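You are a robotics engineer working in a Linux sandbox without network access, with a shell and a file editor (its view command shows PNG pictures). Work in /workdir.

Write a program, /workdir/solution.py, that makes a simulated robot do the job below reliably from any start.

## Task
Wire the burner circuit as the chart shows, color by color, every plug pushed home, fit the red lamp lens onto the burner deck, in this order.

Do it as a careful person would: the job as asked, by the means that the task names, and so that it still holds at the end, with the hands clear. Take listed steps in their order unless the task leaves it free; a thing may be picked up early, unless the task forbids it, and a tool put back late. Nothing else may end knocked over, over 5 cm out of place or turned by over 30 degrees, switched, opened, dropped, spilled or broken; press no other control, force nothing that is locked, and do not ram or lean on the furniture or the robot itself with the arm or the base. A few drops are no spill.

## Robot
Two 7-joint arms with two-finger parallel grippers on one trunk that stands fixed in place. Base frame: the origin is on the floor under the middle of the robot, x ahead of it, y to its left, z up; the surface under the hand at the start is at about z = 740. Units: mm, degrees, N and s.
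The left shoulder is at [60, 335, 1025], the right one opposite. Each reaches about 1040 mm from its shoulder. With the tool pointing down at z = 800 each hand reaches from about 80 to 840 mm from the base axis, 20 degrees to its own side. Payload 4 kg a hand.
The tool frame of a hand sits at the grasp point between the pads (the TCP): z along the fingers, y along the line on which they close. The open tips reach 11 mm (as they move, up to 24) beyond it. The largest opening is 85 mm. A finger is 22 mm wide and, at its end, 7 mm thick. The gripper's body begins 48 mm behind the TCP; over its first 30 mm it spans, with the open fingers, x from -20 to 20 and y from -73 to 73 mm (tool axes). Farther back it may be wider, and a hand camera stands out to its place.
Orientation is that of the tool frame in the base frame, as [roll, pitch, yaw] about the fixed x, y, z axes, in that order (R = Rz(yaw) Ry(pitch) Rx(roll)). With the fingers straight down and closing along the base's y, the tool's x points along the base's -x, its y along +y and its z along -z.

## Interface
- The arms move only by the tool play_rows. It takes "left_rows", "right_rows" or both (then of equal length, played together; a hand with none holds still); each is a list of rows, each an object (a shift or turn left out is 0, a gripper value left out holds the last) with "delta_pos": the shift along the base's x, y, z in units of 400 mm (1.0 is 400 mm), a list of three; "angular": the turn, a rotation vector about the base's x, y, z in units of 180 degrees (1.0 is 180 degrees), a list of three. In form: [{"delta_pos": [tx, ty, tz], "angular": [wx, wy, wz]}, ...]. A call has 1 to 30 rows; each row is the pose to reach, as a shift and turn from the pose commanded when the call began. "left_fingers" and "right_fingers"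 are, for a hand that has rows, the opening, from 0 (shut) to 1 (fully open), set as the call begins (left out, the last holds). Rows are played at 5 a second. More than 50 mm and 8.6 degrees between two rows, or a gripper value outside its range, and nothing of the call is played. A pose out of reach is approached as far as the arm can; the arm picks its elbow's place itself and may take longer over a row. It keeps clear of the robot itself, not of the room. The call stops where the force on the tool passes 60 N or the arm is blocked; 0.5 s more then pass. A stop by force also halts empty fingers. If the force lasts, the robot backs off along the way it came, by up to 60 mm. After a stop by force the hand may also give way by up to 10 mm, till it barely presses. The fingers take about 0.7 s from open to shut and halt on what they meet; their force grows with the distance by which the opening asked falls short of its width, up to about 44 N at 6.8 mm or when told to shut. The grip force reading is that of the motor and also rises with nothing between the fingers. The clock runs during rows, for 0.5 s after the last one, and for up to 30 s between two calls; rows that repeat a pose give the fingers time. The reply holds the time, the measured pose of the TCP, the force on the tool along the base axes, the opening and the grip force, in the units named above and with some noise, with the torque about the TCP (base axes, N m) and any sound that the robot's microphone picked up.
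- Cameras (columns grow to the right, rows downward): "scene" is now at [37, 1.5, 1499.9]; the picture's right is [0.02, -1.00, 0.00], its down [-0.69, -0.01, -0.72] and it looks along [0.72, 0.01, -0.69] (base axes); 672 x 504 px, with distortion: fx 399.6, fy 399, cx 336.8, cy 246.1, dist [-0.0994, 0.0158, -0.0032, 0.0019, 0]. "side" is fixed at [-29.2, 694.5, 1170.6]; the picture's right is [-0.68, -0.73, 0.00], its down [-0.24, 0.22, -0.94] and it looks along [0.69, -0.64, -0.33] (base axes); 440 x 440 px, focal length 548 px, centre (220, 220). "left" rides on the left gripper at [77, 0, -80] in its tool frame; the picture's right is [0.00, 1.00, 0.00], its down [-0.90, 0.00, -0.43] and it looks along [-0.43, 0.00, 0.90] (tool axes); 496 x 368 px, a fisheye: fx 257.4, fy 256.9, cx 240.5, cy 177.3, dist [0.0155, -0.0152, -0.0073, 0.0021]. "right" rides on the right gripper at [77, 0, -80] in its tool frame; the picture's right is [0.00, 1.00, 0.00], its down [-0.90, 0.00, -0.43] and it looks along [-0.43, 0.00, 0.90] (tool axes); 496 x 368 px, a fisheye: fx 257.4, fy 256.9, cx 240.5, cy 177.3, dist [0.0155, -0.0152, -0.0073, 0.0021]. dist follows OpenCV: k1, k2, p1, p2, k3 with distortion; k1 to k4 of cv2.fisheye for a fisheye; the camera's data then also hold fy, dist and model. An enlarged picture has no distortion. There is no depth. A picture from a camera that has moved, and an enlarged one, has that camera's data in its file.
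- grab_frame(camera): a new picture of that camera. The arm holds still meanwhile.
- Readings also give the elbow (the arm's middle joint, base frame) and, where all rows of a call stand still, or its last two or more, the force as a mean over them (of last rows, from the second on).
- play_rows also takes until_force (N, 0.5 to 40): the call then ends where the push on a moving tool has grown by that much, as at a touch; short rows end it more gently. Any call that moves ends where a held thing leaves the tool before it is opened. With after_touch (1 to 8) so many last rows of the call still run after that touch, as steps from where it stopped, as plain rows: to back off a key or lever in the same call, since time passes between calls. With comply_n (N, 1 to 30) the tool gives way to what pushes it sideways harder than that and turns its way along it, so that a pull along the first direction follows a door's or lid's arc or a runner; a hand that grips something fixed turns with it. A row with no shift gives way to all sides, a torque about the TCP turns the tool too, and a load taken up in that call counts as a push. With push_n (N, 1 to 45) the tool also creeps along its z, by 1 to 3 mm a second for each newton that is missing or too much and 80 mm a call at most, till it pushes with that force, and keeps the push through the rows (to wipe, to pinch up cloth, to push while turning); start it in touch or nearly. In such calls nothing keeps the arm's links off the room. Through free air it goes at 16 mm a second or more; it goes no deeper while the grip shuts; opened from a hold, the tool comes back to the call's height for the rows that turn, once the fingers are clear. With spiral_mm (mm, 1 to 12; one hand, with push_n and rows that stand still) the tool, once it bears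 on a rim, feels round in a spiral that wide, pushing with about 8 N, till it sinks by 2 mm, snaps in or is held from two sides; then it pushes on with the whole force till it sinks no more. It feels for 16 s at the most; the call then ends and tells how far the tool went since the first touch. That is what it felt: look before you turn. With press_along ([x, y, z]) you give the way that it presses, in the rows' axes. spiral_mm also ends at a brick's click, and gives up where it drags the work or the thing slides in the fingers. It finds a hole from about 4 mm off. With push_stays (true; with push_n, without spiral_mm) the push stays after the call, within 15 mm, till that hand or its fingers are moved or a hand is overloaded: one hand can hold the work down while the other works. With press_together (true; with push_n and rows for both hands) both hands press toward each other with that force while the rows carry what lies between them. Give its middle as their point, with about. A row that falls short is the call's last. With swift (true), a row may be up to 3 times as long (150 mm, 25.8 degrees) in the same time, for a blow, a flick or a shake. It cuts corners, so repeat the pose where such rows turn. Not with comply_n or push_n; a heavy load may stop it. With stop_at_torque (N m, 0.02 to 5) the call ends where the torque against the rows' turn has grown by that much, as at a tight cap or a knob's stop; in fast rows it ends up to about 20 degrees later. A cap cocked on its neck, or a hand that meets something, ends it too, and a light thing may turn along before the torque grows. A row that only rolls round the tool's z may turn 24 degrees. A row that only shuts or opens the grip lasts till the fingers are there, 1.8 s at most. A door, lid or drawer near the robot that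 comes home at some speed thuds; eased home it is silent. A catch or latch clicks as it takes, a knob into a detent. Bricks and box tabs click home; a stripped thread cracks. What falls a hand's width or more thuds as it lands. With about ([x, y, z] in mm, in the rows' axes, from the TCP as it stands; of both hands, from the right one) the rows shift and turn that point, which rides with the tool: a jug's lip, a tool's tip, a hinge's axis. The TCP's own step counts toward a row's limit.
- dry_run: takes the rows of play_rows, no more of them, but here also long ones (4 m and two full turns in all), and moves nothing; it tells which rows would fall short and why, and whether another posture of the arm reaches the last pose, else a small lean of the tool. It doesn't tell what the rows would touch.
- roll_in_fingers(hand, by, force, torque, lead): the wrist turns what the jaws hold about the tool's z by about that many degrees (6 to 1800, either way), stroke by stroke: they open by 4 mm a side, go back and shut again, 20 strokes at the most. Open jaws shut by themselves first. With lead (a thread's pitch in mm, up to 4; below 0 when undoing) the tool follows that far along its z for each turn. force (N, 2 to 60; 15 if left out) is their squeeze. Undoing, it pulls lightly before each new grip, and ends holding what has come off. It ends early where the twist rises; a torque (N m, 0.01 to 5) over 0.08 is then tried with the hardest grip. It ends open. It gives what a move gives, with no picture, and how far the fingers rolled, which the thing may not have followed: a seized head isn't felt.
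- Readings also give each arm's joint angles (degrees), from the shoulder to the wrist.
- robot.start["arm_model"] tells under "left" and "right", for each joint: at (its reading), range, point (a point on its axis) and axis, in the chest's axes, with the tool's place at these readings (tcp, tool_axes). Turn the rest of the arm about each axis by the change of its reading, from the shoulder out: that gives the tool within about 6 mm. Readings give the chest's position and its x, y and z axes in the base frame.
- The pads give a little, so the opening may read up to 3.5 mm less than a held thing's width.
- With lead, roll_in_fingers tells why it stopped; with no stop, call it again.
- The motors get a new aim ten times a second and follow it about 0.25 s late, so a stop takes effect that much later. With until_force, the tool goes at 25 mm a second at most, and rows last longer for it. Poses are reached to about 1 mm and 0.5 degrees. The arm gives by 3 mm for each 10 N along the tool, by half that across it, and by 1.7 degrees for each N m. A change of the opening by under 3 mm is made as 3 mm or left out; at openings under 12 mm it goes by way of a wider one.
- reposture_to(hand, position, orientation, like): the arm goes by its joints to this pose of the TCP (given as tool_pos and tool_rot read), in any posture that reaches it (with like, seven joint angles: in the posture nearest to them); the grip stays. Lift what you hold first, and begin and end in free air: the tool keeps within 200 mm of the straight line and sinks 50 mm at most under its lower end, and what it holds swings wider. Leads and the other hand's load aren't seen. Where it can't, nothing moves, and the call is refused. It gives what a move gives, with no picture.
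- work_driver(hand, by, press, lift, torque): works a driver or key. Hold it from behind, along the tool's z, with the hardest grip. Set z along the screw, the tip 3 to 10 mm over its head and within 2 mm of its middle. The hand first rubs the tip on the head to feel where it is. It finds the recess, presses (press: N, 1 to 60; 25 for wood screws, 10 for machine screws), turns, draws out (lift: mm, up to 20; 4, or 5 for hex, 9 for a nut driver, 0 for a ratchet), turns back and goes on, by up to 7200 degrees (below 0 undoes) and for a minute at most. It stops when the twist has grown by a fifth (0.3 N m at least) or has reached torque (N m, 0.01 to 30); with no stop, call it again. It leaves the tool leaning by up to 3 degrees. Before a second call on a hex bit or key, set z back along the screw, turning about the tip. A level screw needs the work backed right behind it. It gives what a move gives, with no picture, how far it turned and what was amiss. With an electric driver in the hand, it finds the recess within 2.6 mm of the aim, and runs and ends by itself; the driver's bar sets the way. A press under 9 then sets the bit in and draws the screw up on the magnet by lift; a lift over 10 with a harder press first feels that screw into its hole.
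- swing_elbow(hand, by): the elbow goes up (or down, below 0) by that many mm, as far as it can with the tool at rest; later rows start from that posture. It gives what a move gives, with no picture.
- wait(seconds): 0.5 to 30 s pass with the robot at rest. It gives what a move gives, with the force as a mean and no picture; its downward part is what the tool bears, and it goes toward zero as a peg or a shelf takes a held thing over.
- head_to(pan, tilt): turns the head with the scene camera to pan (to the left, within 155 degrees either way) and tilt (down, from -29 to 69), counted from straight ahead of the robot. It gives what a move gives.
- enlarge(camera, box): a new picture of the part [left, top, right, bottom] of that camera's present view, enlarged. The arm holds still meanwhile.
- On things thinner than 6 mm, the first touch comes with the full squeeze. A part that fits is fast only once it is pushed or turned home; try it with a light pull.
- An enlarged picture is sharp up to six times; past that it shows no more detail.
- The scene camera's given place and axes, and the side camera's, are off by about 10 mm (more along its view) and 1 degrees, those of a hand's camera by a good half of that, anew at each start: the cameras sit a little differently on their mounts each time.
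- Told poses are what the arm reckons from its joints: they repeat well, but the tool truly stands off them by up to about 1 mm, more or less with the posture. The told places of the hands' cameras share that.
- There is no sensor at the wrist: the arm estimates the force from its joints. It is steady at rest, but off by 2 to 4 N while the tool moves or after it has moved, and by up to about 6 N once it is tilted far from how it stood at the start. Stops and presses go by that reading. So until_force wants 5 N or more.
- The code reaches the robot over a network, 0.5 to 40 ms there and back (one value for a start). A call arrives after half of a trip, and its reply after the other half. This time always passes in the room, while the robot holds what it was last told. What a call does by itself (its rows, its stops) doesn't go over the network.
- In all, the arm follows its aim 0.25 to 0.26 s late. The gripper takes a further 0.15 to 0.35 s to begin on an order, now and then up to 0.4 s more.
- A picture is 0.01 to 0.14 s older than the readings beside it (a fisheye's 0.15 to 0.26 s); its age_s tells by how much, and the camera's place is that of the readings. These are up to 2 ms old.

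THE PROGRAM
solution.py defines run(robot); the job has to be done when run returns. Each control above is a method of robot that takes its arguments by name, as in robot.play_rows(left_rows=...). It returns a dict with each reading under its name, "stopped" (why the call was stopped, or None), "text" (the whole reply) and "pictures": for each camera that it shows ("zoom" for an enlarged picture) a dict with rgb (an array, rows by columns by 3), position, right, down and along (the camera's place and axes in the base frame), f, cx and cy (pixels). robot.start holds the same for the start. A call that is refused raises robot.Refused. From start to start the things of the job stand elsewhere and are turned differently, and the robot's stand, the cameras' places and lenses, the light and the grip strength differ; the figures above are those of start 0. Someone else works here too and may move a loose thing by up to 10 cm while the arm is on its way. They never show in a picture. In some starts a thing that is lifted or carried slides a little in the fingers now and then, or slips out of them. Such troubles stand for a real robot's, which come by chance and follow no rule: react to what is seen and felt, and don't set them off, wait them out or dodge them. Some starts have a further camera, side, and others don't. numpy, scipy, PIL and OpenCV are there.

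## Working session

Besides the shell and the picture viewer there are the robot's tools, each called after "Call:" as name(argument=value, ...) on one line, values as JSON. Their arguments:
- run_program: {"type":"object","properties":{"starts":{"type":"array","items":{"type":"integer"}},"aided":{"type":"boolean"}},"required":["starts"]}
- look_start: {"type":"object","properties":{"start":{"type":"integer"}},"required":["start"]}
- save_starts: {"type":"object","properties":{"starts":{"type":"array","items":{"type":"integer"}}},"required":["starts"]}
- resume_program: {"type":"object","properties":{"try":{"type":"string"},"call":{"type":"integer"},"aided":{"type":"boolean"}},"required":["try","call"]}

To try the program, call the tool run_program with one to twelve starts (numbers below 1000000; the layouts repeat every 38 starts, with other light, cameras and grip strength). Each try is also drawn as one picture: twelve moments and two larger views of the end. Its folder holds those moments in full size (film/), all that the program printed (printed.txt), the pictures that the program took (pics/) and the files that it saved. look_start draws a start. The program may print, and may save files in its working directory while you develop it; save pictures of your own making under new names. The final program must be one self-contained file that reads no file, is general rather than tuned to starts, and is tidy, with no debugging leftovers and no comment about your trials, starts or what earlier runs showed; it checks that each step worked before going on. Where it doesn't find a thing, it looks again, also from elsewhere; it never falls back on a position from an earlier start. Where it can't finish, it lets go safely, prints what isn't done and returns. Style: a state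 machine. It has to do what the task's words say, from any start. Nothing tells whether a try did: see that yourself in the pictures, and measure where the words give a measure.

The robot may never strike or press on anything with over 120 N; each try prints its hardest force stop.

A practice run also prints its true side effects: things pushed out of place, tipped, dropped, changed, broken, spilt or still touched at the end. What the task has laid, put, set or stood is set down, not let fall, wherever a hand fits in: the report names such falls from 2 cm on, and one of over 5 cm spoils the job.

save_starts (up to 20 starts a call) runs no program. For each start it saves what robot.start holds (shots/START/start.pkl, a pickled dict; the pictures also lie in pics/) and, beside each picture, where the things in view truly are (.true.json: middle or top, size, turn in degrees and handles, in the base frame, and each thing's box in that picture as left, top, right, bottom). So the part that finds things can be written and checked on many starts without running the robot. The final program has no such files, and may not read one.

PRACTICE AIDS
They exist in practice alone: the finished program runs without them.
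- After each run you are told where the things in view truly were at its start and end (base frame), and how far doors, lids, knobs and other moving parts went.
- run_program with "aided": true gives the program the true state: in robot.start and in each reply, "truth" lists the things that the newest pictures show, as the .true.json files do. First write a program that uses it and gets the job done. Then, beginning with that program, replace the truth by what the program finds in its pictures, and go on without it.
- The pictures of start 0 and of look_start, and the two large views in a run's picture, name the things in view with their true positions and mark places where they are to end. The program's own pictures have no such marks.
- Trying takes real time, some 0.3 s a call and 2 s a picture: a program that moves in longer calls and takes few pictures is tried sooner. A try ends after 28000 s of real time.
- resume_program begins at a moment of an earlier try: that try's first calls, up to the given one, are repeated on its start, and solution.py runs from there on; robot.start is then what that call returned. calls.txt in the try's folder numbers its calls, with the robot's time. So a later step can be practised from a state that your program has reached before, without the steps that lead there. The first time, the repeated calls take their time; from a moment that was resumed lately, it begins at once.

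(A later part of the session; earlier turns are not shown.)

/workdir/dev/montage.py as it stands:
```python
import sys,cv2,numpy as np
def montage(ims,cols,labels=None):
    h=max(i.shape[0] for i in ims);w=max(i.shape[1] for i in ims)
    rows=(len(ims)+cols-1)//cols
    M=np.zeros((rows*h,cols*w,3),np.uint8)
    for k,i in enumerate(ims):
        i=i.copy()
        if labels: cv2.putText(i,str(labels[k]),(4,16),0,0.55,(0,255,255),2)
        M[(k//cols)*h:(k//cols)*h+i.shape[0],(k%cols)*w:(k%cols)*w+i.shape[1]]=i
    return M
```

View /workdir/view/m0.png

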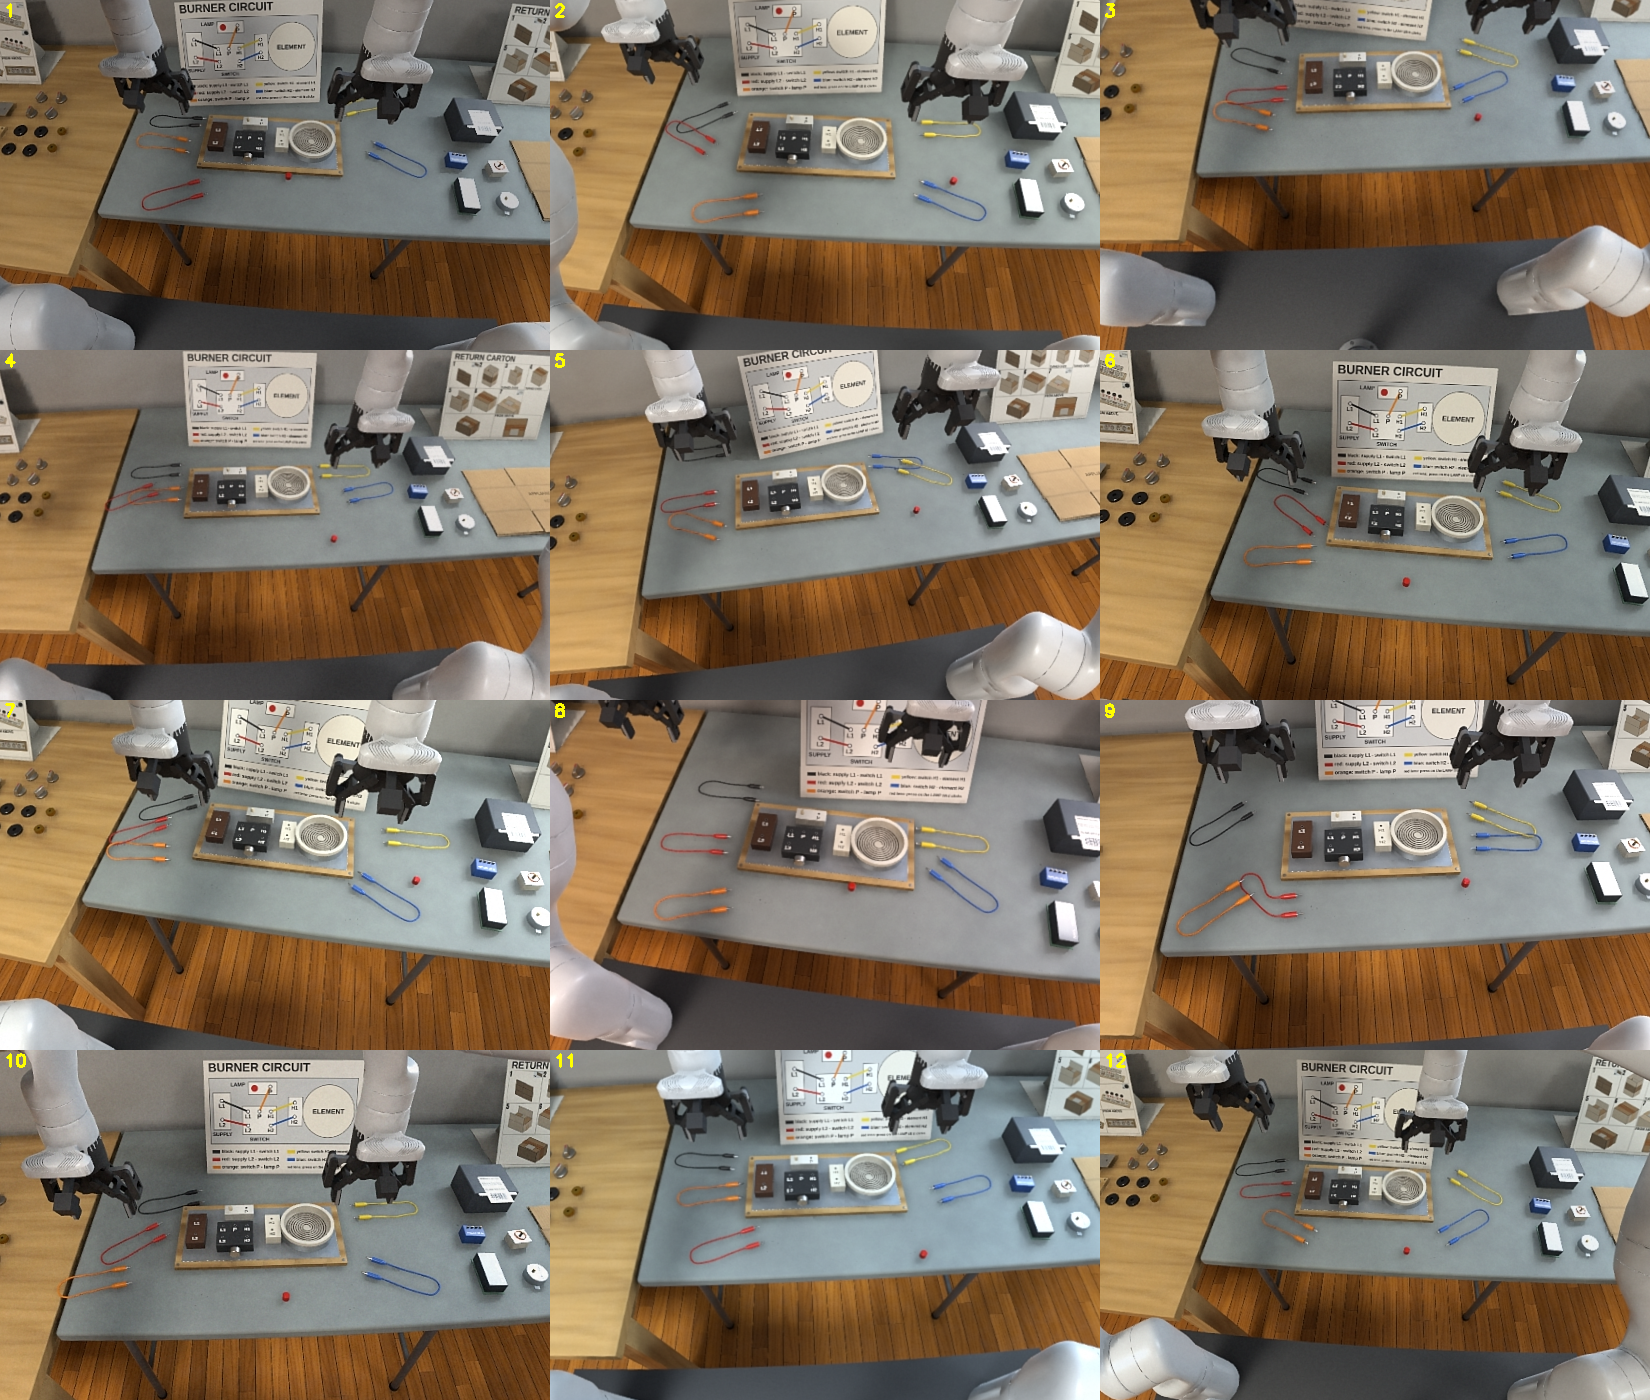

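View /workdir/view/m1.png

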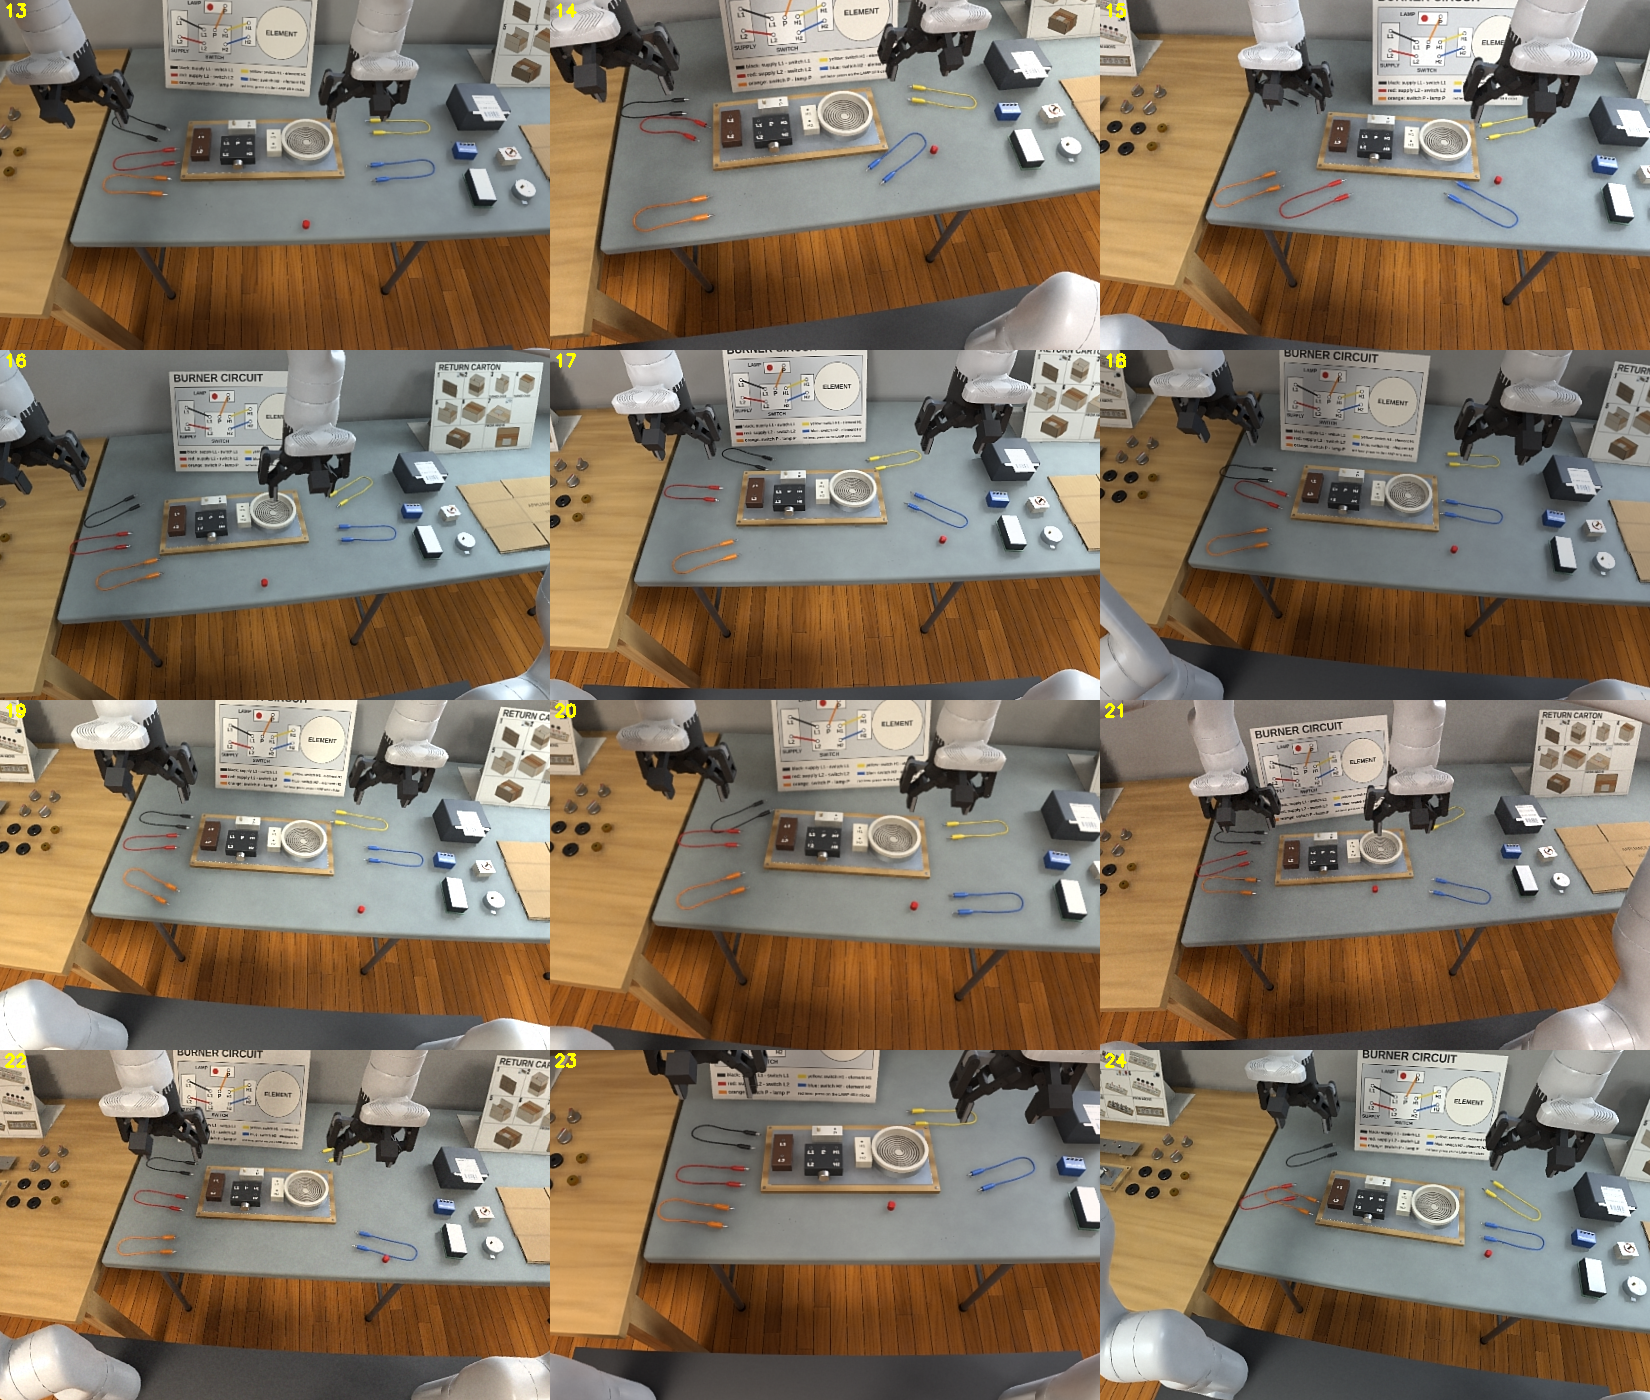

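View /workdir/view/m2.png

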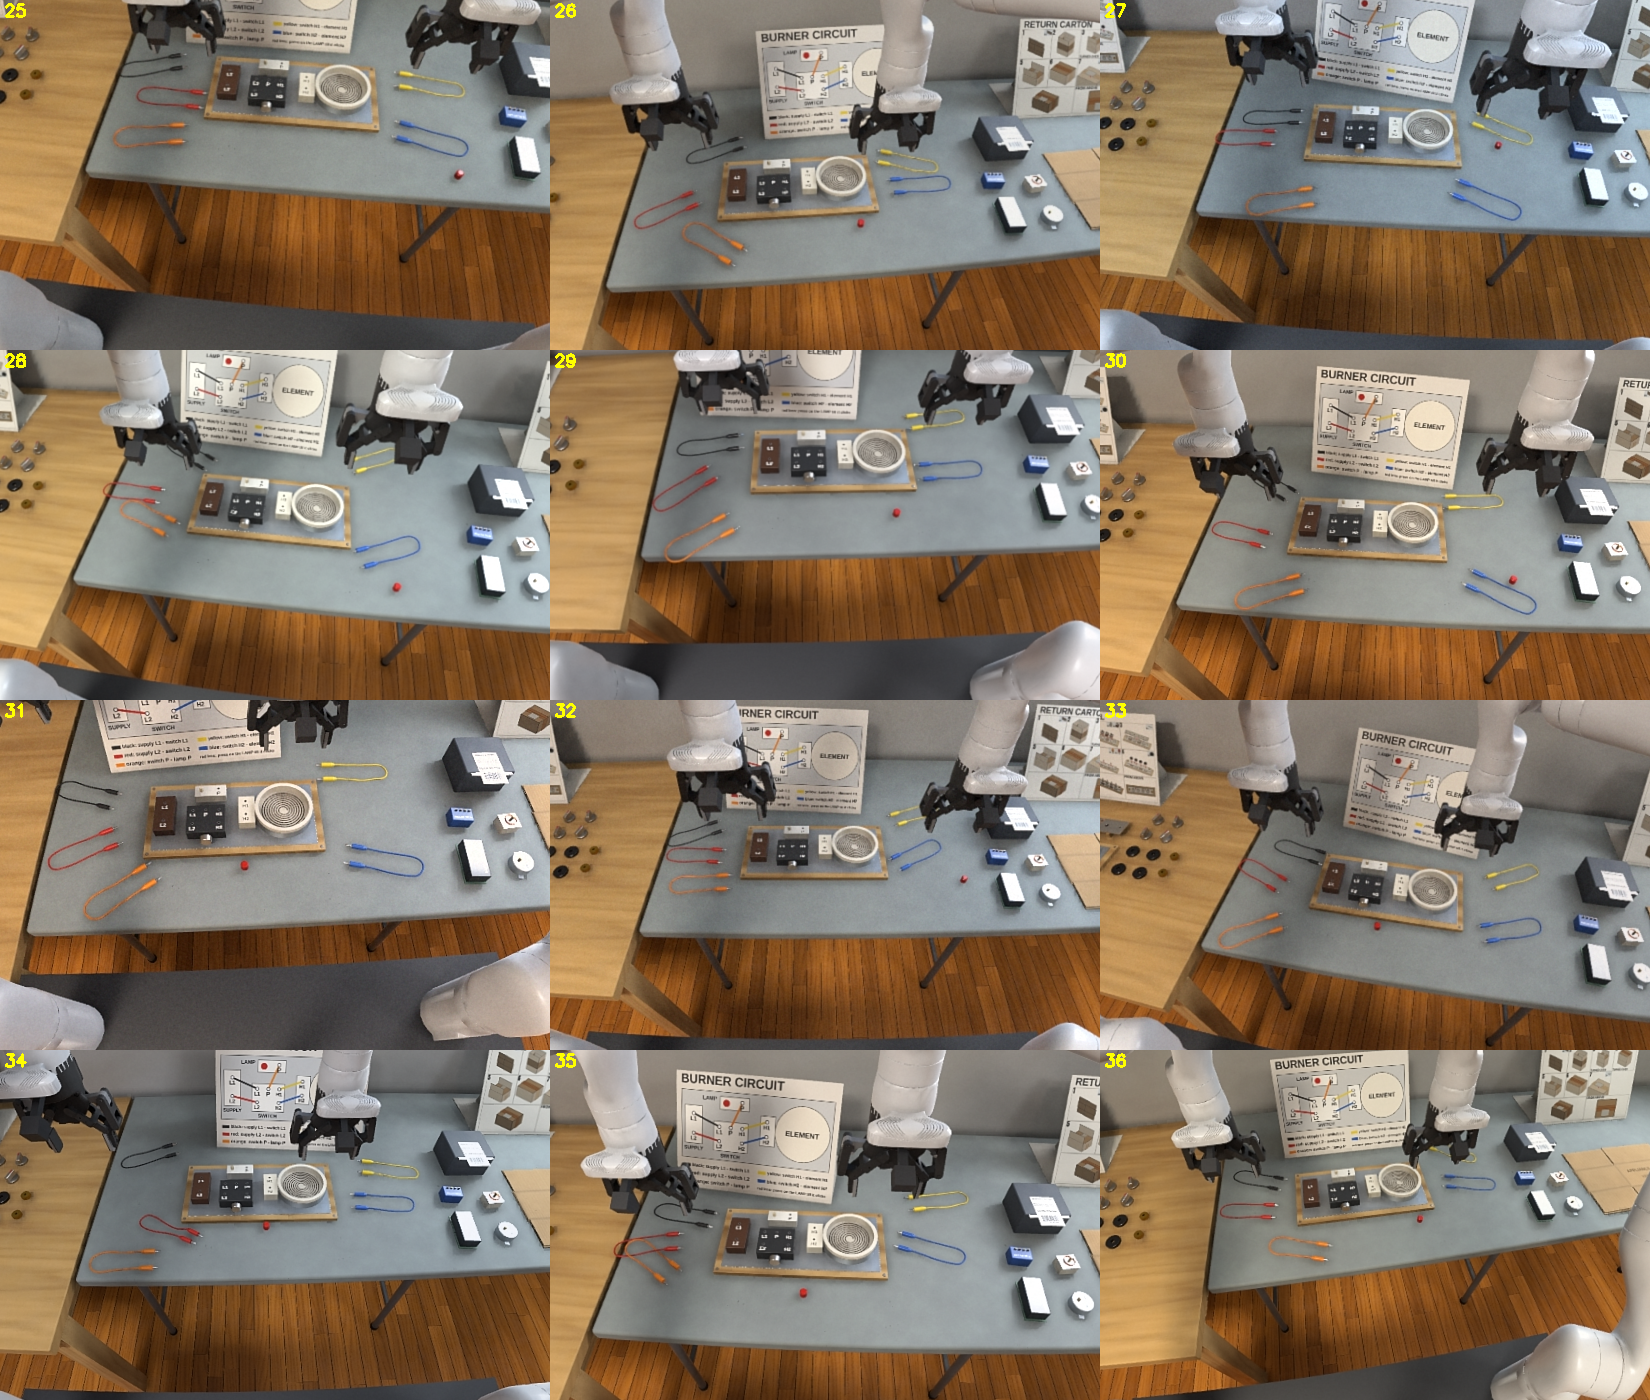

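```bash
cd /workdir; cat > dev/base.py <<'E'
import numpy as np, cv2, pickle
from scipy.spatial.transform import Rotation as Rot
def V(*a): return np.array(a,float)
def Rz(d): return Rot.from_euler('z',d,degrees=True).as_matrix()
def Ry(d): return Rot.from_euler('y',d,degrees=True).as_matrix()
def Rx(d): return Rot.from_euler('x',d,degrees=True).as_matrix()
DOWN=np.diag([-1.,1,-1])
class Arm:
    def __init__(s,ctx,h):
        s.c=ctx;s.h=h;s.p=s.pos;s.R=s.rot
    @property
    def pos(s): return np.array(s.c.r[s.h+'_tool_pos'],float)
    @property
    def rot(s): return Rot.from_euler('xyz',s.c.r[s.h+'_tool_rot'],degrees=True).as_matrix()
    def move(s,p=None,R=None,grip=None,step=45,hold=0,**kw):
        p=s.p if p is None else np.array(p,float); R=s.R if R is None else R
        d=p-s.p; w=Rot.from_matrix(R@s.R.T).as_rotvec(degrees=True)
        n=max(1,int(np.ceil(max(np.linalg.norm(d)/step,np.linalg.norm(w)/8.2))))
        rows=[{'delta_pos':list(d*k/n/400),'angular':list(w*k/n/180)} for k in range(1,n+1)]
        rows+=[rows[-1]]*hold
        a={s.h+'_rows':rows}
        if grip is not None:a[s.h+'_fingers']=grip/85
        r=s.c.r=s.c.robot.play_rows(**a,**kw)
        s.p,s.R=p,R
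        if r['stopped']: s.p,s.R=s.pos,s.rot
        print(s.h,'to',p.round(1),'at',s.pos,s.c.r[s.h+'_tool_rot'],'F',r[s.h+'_ft_force'],'w',r[s.h+'_grip_width'],r['stopped'],list(r['pictures']),r['clock'])
        return r
class Ctx:
    def __init__(s,robot):
        s.robot=robot;s.r=robot.start;s.L=Arm(s,'left');s.R=Arm(s,'right')
E
cat dev/base.py > solution.py; cat >> solution.py <<'E'
def run(robot):
    c=Ctx(robot)
    r=c.L.move([400,330,1100]);print(r['text'])
    r=c.R.move([400,-330,1100])
    r=robot.enlarge(camera='scene',box=[295,120,465,248]);print(r['text'],{k:{a:(b if a!='rgb' else b.shape) for a,b in v.items()} for k,v in r['pictures'].items()})
    robot.enlarge(camera='scene',box=[250,215,440,358])
    robot.enlarge(camera='scene',box=[260,245,372,329])
    robot.enlarge(camera='scene',box=[375,332,487,416])
    c.L.move([640,60,900],hold=1)
    robot.grab_frame(camera='left')
    robot.enlarge(camera='left',box=[124,20,372,204])
    c.L.move([660,60,830],hold=1)
    robot.grab_frame(camera='left')
    robot.enlarge(camera='left',box=[124,20,372,204])
    c.L.move([660,60,900],hold=1)
    c.L.move([640,215,900],hold=1)
    c.L.move([660,238,790],Rz(0)@DOWN,hold=1)
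    robot.grab_frame(camera='left')
    robot.enlarge(camera='left',box=[124,60,372,244])
    c.R.move([440,-185,800],hold=1)
    robot.grab_frame(camera='right')
    robot.enlarge(camera='right',box=[150,80,330,220])
E
```

```text
(no output)
```

Call:
run_program(starts=[0], aided=true)

```text
start 0: the program ran to its end; ended at 14 s after 20 calls; force stops 0; side effects: none; picture: runs/003_start0/film.png
truly, at the start (base frame, mm): black wire middle [826.0, 325.0, 743.0]; black bullet plug middle [778.0, 247.0, 745.0], turned 157.0 degrees; black bullet plug middle [820.0, 234.0, 745.0], turned -13.0 degrees; red wire middle [657.0, 303.0, 743.0]; red bullet plug middle [639.0, 214.0, 745.0], turned 179.0 degrees; red bullet plug middle [683.0, 216.0, 745.0], turned 12.0 degrees; orange wire middle [504.0, 259.0, 743.0]; orange bullet plug middle [437.0, 197.0, 745.0], turned -26.0 degrees; orange bullet plug middle [474.0, 173.0, 745.0], turned -30.0 degrees; yellow wire middle [729.0, -335.0, 743.0]; yellow bullet plug middle [690.0, -252.0, 745.0], turned 15.0 degrees; yellow bullet plug middle [733.0, -243.0, 745.0], turned 15.0 degrees; blue wire middle [611.0, -397.0, 743.0]; blue bullet plug middle [578.0, -312.0, 745.0], turned 171.0 degrees; blue bullet plug middle [621.0, -307.0, 745.0], turned 19.0 degrees; burner deck middle [648.0, -5.0, 764.0], turned -90.0 degrees
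truly, at the end (base frame, mm): black wire middle [826.0, 325.0, 743.0]; black bullet plug middle [778.0, 247.0, 745.0], turned 157.0 degrees; black bullet plug middle [820.0, 234.0, 745.0], turned -13.0 degrees; red wire middle [657.0, 303.0, 743.0]; red bullet plug middle [639.0, 214.0, 745.0], turned 179.0 degrees; red bullet plug middle [683.0, 216.0, 745.0], turned 12.0 degrees; orange wire middle [504.0, 259.0, 743.0]; orange bullet plug middle [437.0, 197.0, 745.0], turned -26.0 degrees; orange bullet plug middle [474.0, 173.0, 745.0], turned -30.0 degrees; yellow wire middle [729.0, -335.0, 743.0]; yellow bullet plug middle [733.0, -243.0, 745.0], turned 15.0 degrees; blue wire middle [611.0, -397.0, 743.0]; blue bullet plug middle [578.0, -312.0, 745.0], turned 171.0 degrees; blue bullet plug middle [621.0, -307.0, 745.0], turned 19.0 degrees; burner deck middle [648.0, -5.0, 764.0], turned -90.0 degrees; red lamp lens middle [438.0, -186.0, 748.0], turned 178.0 degrees
left to [ 400.  330. 1100.] at [ 399.7  330.6 1100. ] [-179.9, 0.0, -179.9] F [0.1, -0.7, 0.2] w 85.1 None [] 2.0
clock: 2.0
left_tool_pos: [399.7, 330.6, 1100.0]
left_tool_rot: [-179.9, 0.0, -179.9]
left_ft_force: [0.1, -0.7, 0.2]
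left_moment: [-0.04, -0.01, 0.03]
left_grip_width: 85.1
left_finger_force: 0.0
left_joint angles: [-38.9, 6.4, -43.1, 91.6, 4.3, 83.7, 175.4]
left_elbow: [88.9, 361.9, 1443.0]
right_tool_pos: [507.7, -194.3, 1010.8]
right_tool_rot: [180.0, 0.0, 180.0]
right_ft_force: [0.1, 0.0, -0.6]
right_moment: [0.02, -0.02, 0.04]
right_grip_width: 85.1
right_finger_force: 0.0
right_joint angles: [-13.6, 31.7, -50.6, 82.2, 24.6, 77.6, 142.0]
right_elbow: [269.1, -389.1, 1385.1]
left joints allow a turn about the tool's z of: [0.0, -350.0]
chest position: [0.0, 0.1, 1024.7]
chest axes: [[1.0, 0.0, 0.0], [0.0, 1.0, 0.0], [0.0, 0.0, 1.0]]
head pan, tilt: [0.9, 44.0]
right to [ 400. -330. 1100.] at [ 399.5 -329.5 1100.4] [179.9, 0.2, 180.0] F [1.1, 2.2, -1.6] w 85.1 None [] 3.5
3.88 times; it has an f, cx and cy of its own {'zoom': {'position': array([  37. ,    1.5, 1499.9]), 'right': array([ 0.0163, -0.9999,  0.    ]), 'down': array([-0.694 , -0.0113, -0.7199]), 'along': array([ 0.7198,  0.0117, -0.6941]), 'f': 1550.5, 'cx': 165.4, 'cy': 497.4, 'age_s': 0.087, 'rgb': (506, 672, 3)}}
left to [640.  60. 900.] at [639.5  59.3 899.6] [180.0, -0.1, -179.9] F [-0.2, -1.5, -0.5] w 85.1 None [] 6.5
left to [660.  60. 830.] at [659.1  59.5 829.5] [180.0, -0.1, -179.9] F [-0.8, -0.5, 1.7] w 85.1 None [] 7.6
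left to [660.  60. 900.] at [659.8  60.3 900.3] [-179.9, -0.1, -179.9] F [0.5, 0.2, -0.6] w 85.1 None [] 8.7
left to [640. 215. 900.] at [639.3 215.3 900.4] [-179.9, 0.0, -179.9] F [0.0, -0.4, 0.3] w 85.1 None [] 10.4
left to [660. 238. 790.] at [660.  238.  789.8] [-179.9, -0.1, -179.9] F [0.1, -0.3, 0.7] w 85.1 None [] 11.7
right to [ 440. -185.  800.] at [ 439.1 -184.8  800.2] [180.0, -0.1, 180.0] F [1.3, 1.0, -2.6] w 85.1 None [] 14.0
```

```bash
cd /workdir; ls -R runs/003_start0; cat runs/003_start0/calls.txt
```

```text
runs/003_start0:
calls.txt
film
film.png
pics
printed.txt
solution.py

runs/003_start0/film:
00_0s.png
01_0s.png
02_6s.png
03_6s.png
04_6s.png
05_6s.png
06_12s.png
07_12s.png
08_12s.png
09_12s.png
10_14s.png
11_14s.png

runs/003_start0/pics:
000_left.json
000_left.png
000_right.json
000_right.png
000_scene.json
000_scene.png
000_side.json
000_side.png
003_zoom.json
003_zoom.png
004_zoom.json
004_zoom.png
005_zoom.json
005_zoom.png
006_zoom.json
006_zoom.png
009_left.json
009_left.png
010_zoom.json
010_zoom.png
012_left.json
012_left.png
013_zoom.json
013_zoom.png
018_left.json
018_left.png
019_zoom.json
019_zoom.png
021_right.json
021_right.png
022_zoom.json
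022_zoom.png
1 2.0 s play_rows
2 3.5 s play_rows
3 3.5 s enlarge
4 3.6 s enlarge
5 3.6 s enlarge
6 3.6 s enlarge
7 6.5 s play_rows
8 6.5 s grab_frame
9 6.5 s enlarge
10 7.6 s play_rows
11 7.6 s grab_frame
12 7.6 s enlarge
13 8.7 s play_rows
14 10.4 s play_rows
15 11.7 s play_rows
16 11.7 s grab_frame
17 11.7 s enlarge
18 14.0 s play_rows
19 14.0 s grab_frame
20 14.0 s enlarge
```

View /workdir/runs/003_start0/pics/003_zoom.png

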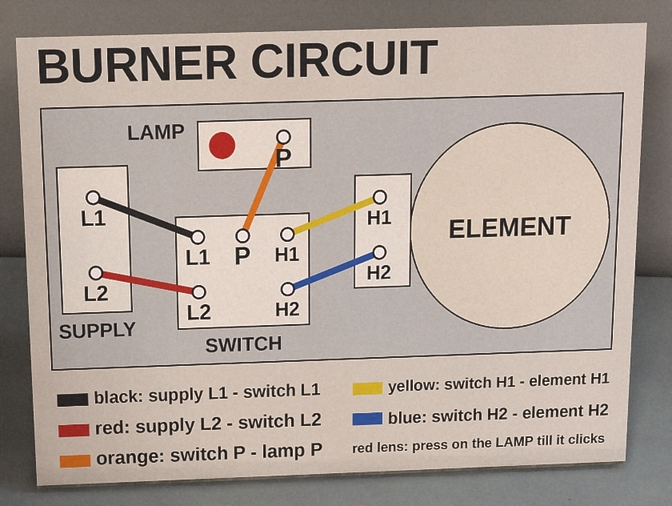

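View /workdir/runs/003_start0/pics/005_zoom.png

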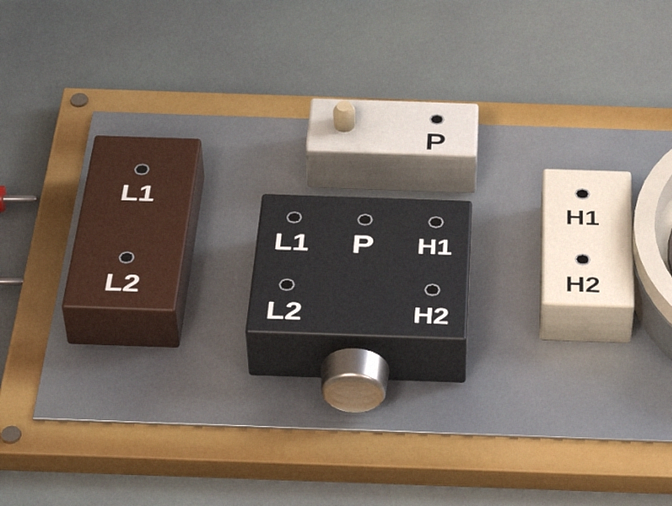

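```bash
cd /workdir; python3 - <<'E'
import sys; sys.path.insert(0,'dev')
from montage import *
n=['009_left','010_zoom','012_left','013_zoom','018_left','019_zoom','021_right','022_zoom','006_zoom']
ims=[cv2.imread(f'runs/003_start0/pics/{k}.png') for k in n]
print([i.shape for i in ims])
ims[-1]=ims[-1][:368,:496]
cv2.imwrite('view/a.png',montage(ims,3,n))
E
cat runs/003_start0/pics/010_zoom.json
```

```text
[(368, 496, 3), (496, 496, 3), (368, 496, 3), (496, 496, 3), (368, 496, 3), (496, 496, 3), (368, 496, 3), (496, 496, 3), (506, 672, 3)]
{"position": [562.4, 59.9, 980.4], "right": [-0.0008, 1.0, -0.0012], "down": [0.9028, 0.0013, 0.4299], "along": [0.4299, -0.0007, -0.9028], "f": 407.1, "cx": 229.5, "cy": 384.1, "age_s": 0.211}
```

View /workdir/view/a.png

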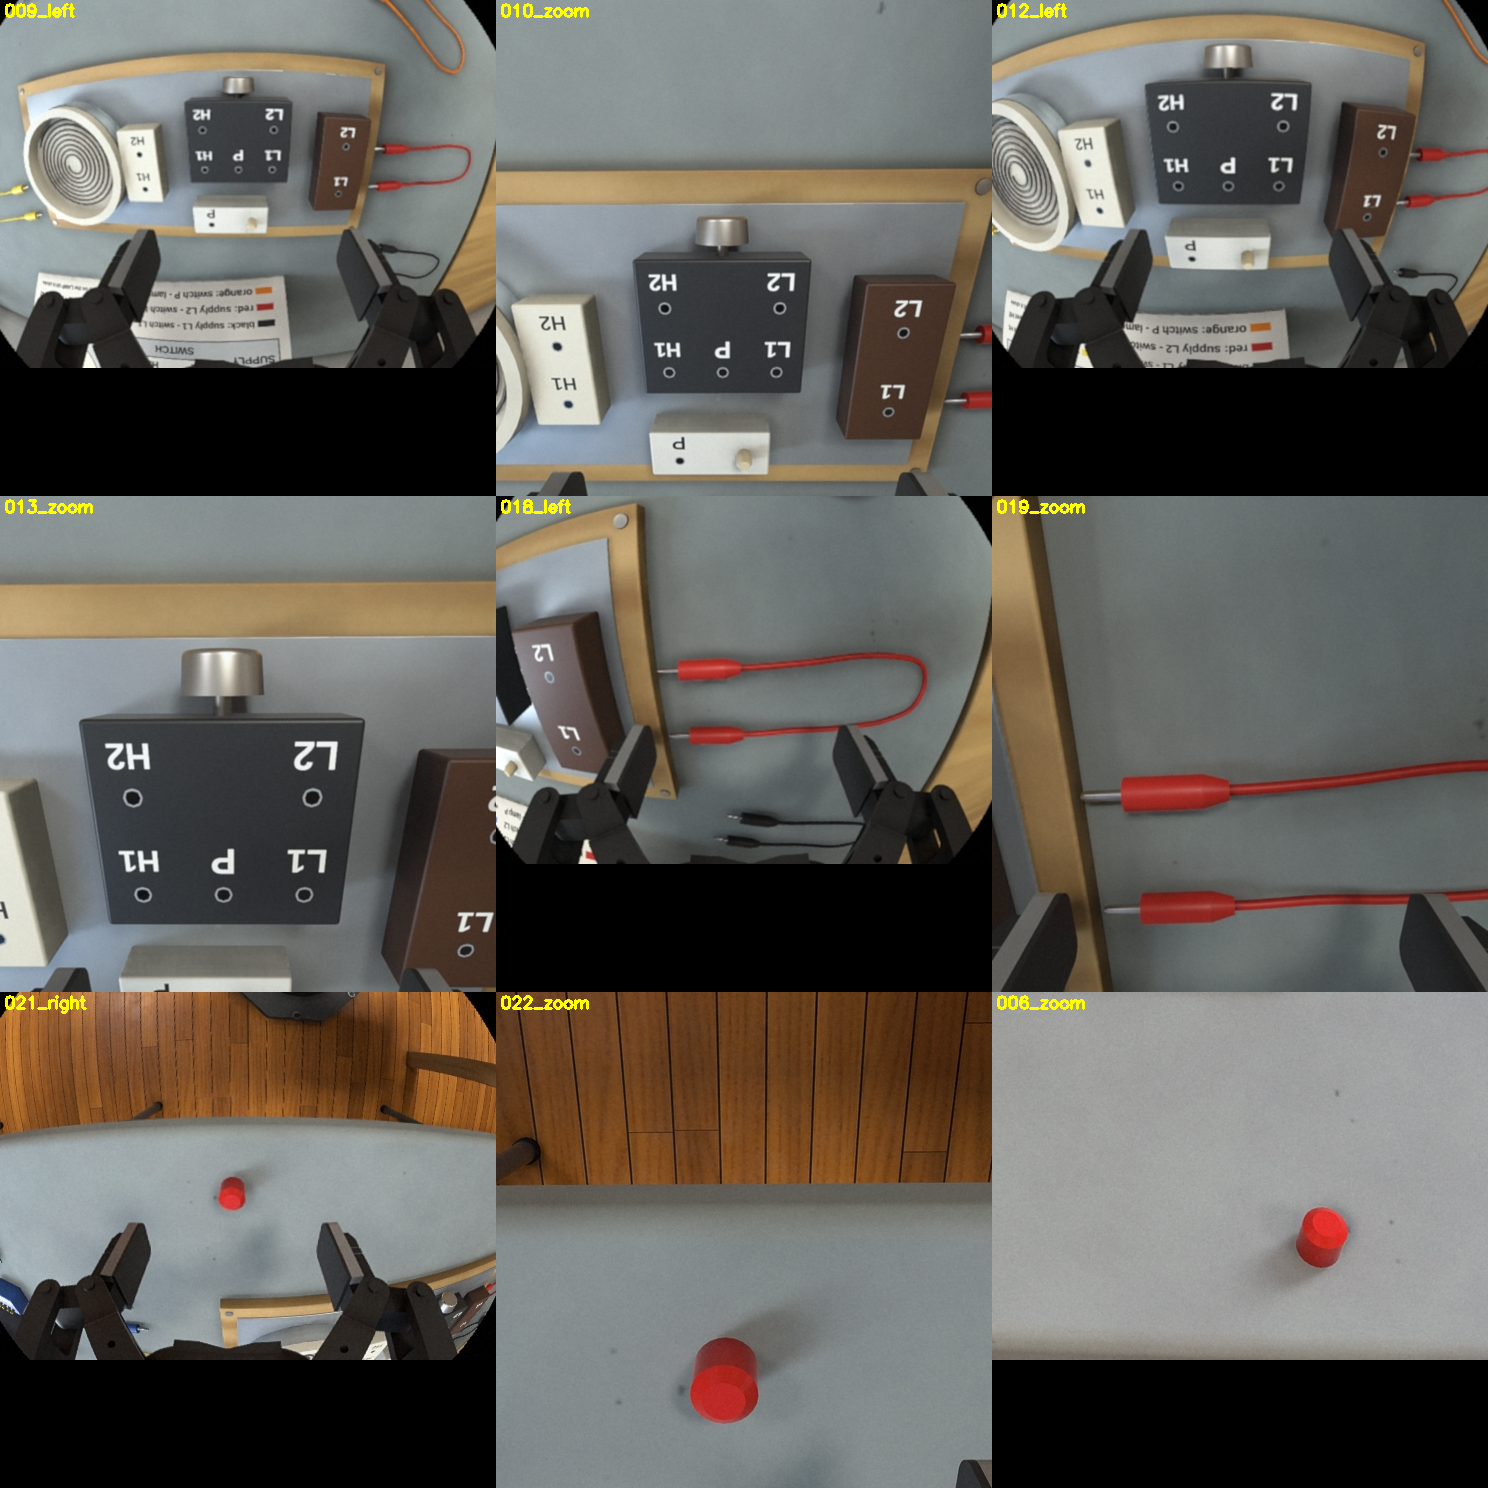

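```bash
cd /workdir; cat dev/base.py > solution.py; cat >> solution.py <<'E'
def run(robot):
    c=Ctx(robot)
    out=[]
    def shot(A,box=None):
        r=robot.enlarge(camera=A.h,box=box) if box else robot.grab_frame(camera=A.h)
        out.append((A.h,A.pos,A.rot,list(r['pictures'].values())[0]))
        print({k:v for k,v in r.items() if k not in('pictures','truth')})
    c.R.move([400,-330,1100])
    T=V(655,55,785)
    for A,sg in((c.L,1),(c.R,-1)):
        A.move([560,60,950],DOWN)
        for yaw,tilt,dist in[(0,25,230),(0,0,230),(0,-15,260),(50,25,230),(90,25,230),(90,0,230),(45,-10,260),(90,45,230)]:
            R=Rz(sg*yaw)@Ry(tilt)@DOWN
            p=T-R@(V(77,0,-80)+dist*V(-.43,0,.9))
            A.move(p,R,hold=3)
            shot(A,[110,50,370,300])
        A.move([560,60,950],DOWN)
        A.move([400,330*sg,1050],DOWN)
    pickle.dump(out,open('cal.pkl','wb'))
E
```

```text
(no output)
```

Call:
run_program(starts=[0])

```text
start 0: the program ran to its end; ended at 57 s after 39 calls; force stops 0; side effects: none; picture: runs/004_start0/film.png
truly, at the start (base frame, mm): black wire middle [826.0, 325.0, 743.0]; black bullet plug middle [778.0, 247.0, 745.0], turned 157.0 degrees; black bullet plug middle [820.0, 234.0, 745.0], turned -13.0 degrees; red wire middle [657.0, 303.0, 743.0]; red bullet plug middle [639.0, 214.0, 745.0], turned 179.0 degrees; red bullet plug middle [683.0, 216.0, 745.0], turned 12.0 degrees; orange wire middle [504.0, 259.0, 743.0]; orange bullet plug middle [437.0, 197.0, 745.0], turned -26.0 degrees; orange bullet plug middle [474.0, 173.0, 745.0], turned -30.0 degrees; yellow wire middle [729.0, -335.0, 743.0]; yellow bullet plug middle [690.0, -252.0, 745.0], turned 15.0 degrees; yellow bullet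 plug middle [733.0, -243.0, 745.0], turned 15.0 degrees; blue wire middle [611.0, -397.0, 743.0]; blue bullet plug middle [578.0, -312.0, 745.0], turned 171.0 degrees; blue bullet plug middle [621.0, -307.0, 745.0], turned 19.0 degrees; burner deck middle [648.0, -5.0, 764.0], turned -90.0 degrees
truly, at the end (base frame, mm): black wire middle [826.0, 325.0, 743.0]; black bullet plug middle [778.0, 247.0, 745.0], turned 157.0 degrees; black bullet plug middle [820.0, 234.0, 745.0], turned -13.0 degrees; red wire middle [657.0, 303.0, 743.0]; red bullet plug middle [639.0, 214.0, 745.0], turned 179.0 degrees; red bullet plug middle [683.0, 216.0, 745.0], turned 12.0 degrees; orange wire middle [504.0, 259.0, 743.0]; orange bullet plug middle [437.0, 197.0, 745.0], turned -26.0 degrees; orange bullet plug middle [474.0, 173.0, 745.0], turned -30.0 degrees; yellow wire middle [729.0, -335.0, 743.0]; yellow bullet plug middle [690.0, -252.0, 745.0], turned 15.0 degrees; yellow bullet plug middle [733.0, -243.0, 745.0], turned 15.0 degrees; blue wire middle [611.0, -397.0, 743.0]; blue bullet plug middle [578.0, -312.0, 745.0], turned 171.0 degrees; blue bullet plug middle [621.0, -307.0, 745.0], turned 19.0 degrees; burner deck middle [648.0, -5.0, 764.0], turned -90.0 degrees
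its own': ''}
left to [560.  60. 950.] at [506.4  62.9 966.8] [-179.8, 10.4, -180.0] F [1.8, -0.9, -1.7] w 85.1 None [] 26.2
left to [ 400.  330. 1050.] at [ 346.   332.8 1065.8] [-179.6, 10.5, 179.9] F [2.7, 0.7, 0.0] w 85.1 None [] 29.4
right to [560.  60. 950.] at [560.1  59.4 950.9] [-180.0, 0.0, 180.0] F [1.1, 1.3, -1.7] w 85.1 None [] 32.6
right to [688.8  55.  909.4] at [601.9  57.9 936. ] [179.8, -7.9, -179.9] F [0.9, 0.8, -1.6] w 85.1 None [] 35.2
{'stopped': None, 'text': '1.59 times; it has an f, cx and cy of its own', '1.59 times; it has an f, cx and cy of its own': ''}
right to [633.1  55.  912. ] at [546.   58.3 939.1] [179.8, 16.7, 179.9] F [-0.6, 1.2, -2.6] w 85.1 None [] 37.7
{'stopped': None, 'text': '1.59 times; it has an f, cx and cy of its own', '1.59 times; it has an f, cx and cy of its own': ''}
right to [581.5  55.  924.7] at [494.3  57.9 951.6] [179.6, 31.8, 179.9] F [-1.6, 0.5, -1.8] w 85.1 None [] 39.2
{'stopped': None, 'text': '1.59 times; it has an f, cx and cy of its own', '1.59 times; it has an f, cx and cy of its own': ''}
right to [676.7  29.1 909.4] at [589.5  31.6 936. ] [179.8, -8.3, 130.1] F [-0.6, -0.4, 0.2] w 85.1 None [] 42.0
{'stopped': None, 'text': '1.59 times; it has an f, cx and cy of its own', '1.59 times; it has an f, cx and cy of its own': ''}
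right to [655.   21.2 909.4] at [567.8  24.  936.5] [179.9, -8.2, 90.0] F [-0.1, -0.6, -1.2] w 85.1 None [] 44.1
{'stopped': None, 'text': '1.59 times; it has an f, cx and cy of its own', '1.59 times; it has an f, cx and cy of its own': ''}
right to [655.   76.9 912. ] at [567.3  76.4 938.7] [179.8, 15.3, 90.0] F [2.1, 0.6, 0.9] w 85.1 None [] 45.7
{'stopped': None, 'text': '1.59 times; it has an f, cx and cy of its own', '1.59 times; it has an f, cx and cy of its own': ''}
right to [611.9  98.1 930.6] at [524.1  97.3 957. ] [180.0, 25.3, 135.1] F [-2.3, 0.4, -0.2] w 85.1 None [] 48.1
{'stopped': None, 'text': '1.59 times; it has an f, cx and cy of its own', '1.59 times; it has an f, cx and cy of its own': ''}
right to [655.  -19.3 890.3] at [567.2 -20.5 916.8] [179.9, -29.8, 89.9] F [-0.1, -0.6, -1.8] w 85.1 None [] 51.0
{'stopped': None, 'text': '1.59 times; it has an f, cx and cy of its own', '1.59 times; it has an f, cx and cy of its own': ''}
right to [560.  60. 950.] at [472.3  59.5 977.1] [179.8, 15.6, 180.0] F [-0.3, 1.9, -1.3] w 85.1 None [] 54.1
right to [ 400. -330. 1050.] at [ 312.4 -331.1 1076.1] [179.4, 15.4, 179.9] F [-1.5, 2.1, -1.3] w 85.1 None [] 56.7
```

```bash
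cd /workdir; head -20 runs/004_start0/printed.txt; ls runs/004_start0; python3 - <<'E'
import sys; sys.path.insert(0,'dev')
from montage import *
import pickle
o=pickle.load(open('runs/004_start0/cal.pkl','rb'))
ims=[x[3]['rgb'][:,:,::-1].copy() for x in o]
cv2.imwrite('view/a.png',montage(ims,4,range(16)))
E
```

```text
right to [ 400. -330. 1100.] at [ 399.6 -329.6 1099.8] [179.9, 0.2, 180.0] F [0.5, 0.8, -2.2] w 85.1 None [] 1.6
left to [560.  60. 950.] at [560.1  61.1 951.2] [180.0, 0.0, -179.9] F [1.7, 0.4, -2.1] w 85.1 None [] 3.8
left to [688.8  55.  909.4] at [635.1  57.6 926.6] [-179.8, -14.5, 179.9] F [-0.9, -0.9, 0.4] w 85.1 None [] 6.3
{'stopped': None, 'text': '1.59 times; it has an f, cx and cy of its own', '1.59 times; it has an f, cx and cy of its own': ''}
left to [633.1  55.  912. ] at [579.5  57.3 928.6] [180.0, 10.5, -179.9] F [1.5, -0.7, -1.2] w 85.1 None [] 9.6
{'stopped': None, 'text': '1.59 times; it has an f, cx and cy of its own', '1.59 times; it has an f, cx and cy of its own': ''}
left to [581.5  55.  924.7] at [527.5  57.5 941.1] [-179.8, 25.4, -179.9] F [-0.5, -2.6, -0.8] w 85.1 None [] 11.1
{'stopped': None, 'text': '1.59 times; it has an f, cx and cy of its own', '1.59 times; it has an f, cx and cy of its own': ''}
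left to [676.7  80.9 909.4] at [622.5  84.  925.3] [-179.7, -14.6, -130.2] F [-1.0, -2.2, 1.0] w 85.1 None [] 13.8
{'stopped': None, 'text': '1.59 times; it has an f, cx and cy of its own', '1.59 times; it has an f, cx and cy of its own': ''}
left to [655.   88.8 909.4] at [601.1  91.2 925.4] [-179.6, -14.5, -90.1] F [1.0, 1.1, 0.9] w 85.1 None [] 16.0
{'stopped': None, 'text': '1.59 times; it has an f, cx and cy of its own', '1.59 times; it has an f, cx and cy of its own': ''}
left to [655.   33.1 912. ] at [601.1  35.9 928. ] [-179.7, 10.5, -89.7] F [-0.5, -1.2, 0.1] w 85.1 None [] 17.9
{'stopped': None, 'text': '1.59 times; it has an f, cx and cy of its own', '1.59 times; it has an f, cx and cy of its own': ''}
left to [611.9  11.9 930.6] at [558.2  14.1 946.4] [-179.9, 20.4, -135.1] F [-1.6, 1.9, 0.3] w 85.1 None [] 20.2
{'stopped': None, 'text': '1.59 times; it has an f, cx and cy of its own', '1.59 times; it has an f, cx and cy of its own': ''}
left to [655.  129.3 890.3] at [601.6 131.7 906.5] [180.0, -34.6, -89.9] F [-0.9, 0.0, 0.1] w 85.1 None [] 23.1
{'stopped': None, 'text': '1.59 times; it has an f, cx and cy of its own', '1.59 times; it has an f, cx and cy of its own': ''}
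left to [560.  60. 950.] at [506.4  62.9 966.8] [-179.8, 10.4, -180.0] F [1.8, -0.9, -1.7] w 85.1 None [] 26.2
left to [ 400.  330. 1050.] at [ 346.   332.8 1065.8] [-179.6, 10.5, 179.9] F [2.7, 0.7, 0.0] w 85.1 None [] 29.4
cal.pkl
calls.txt
film
film.png
pics
printed.txt
solution.py
```

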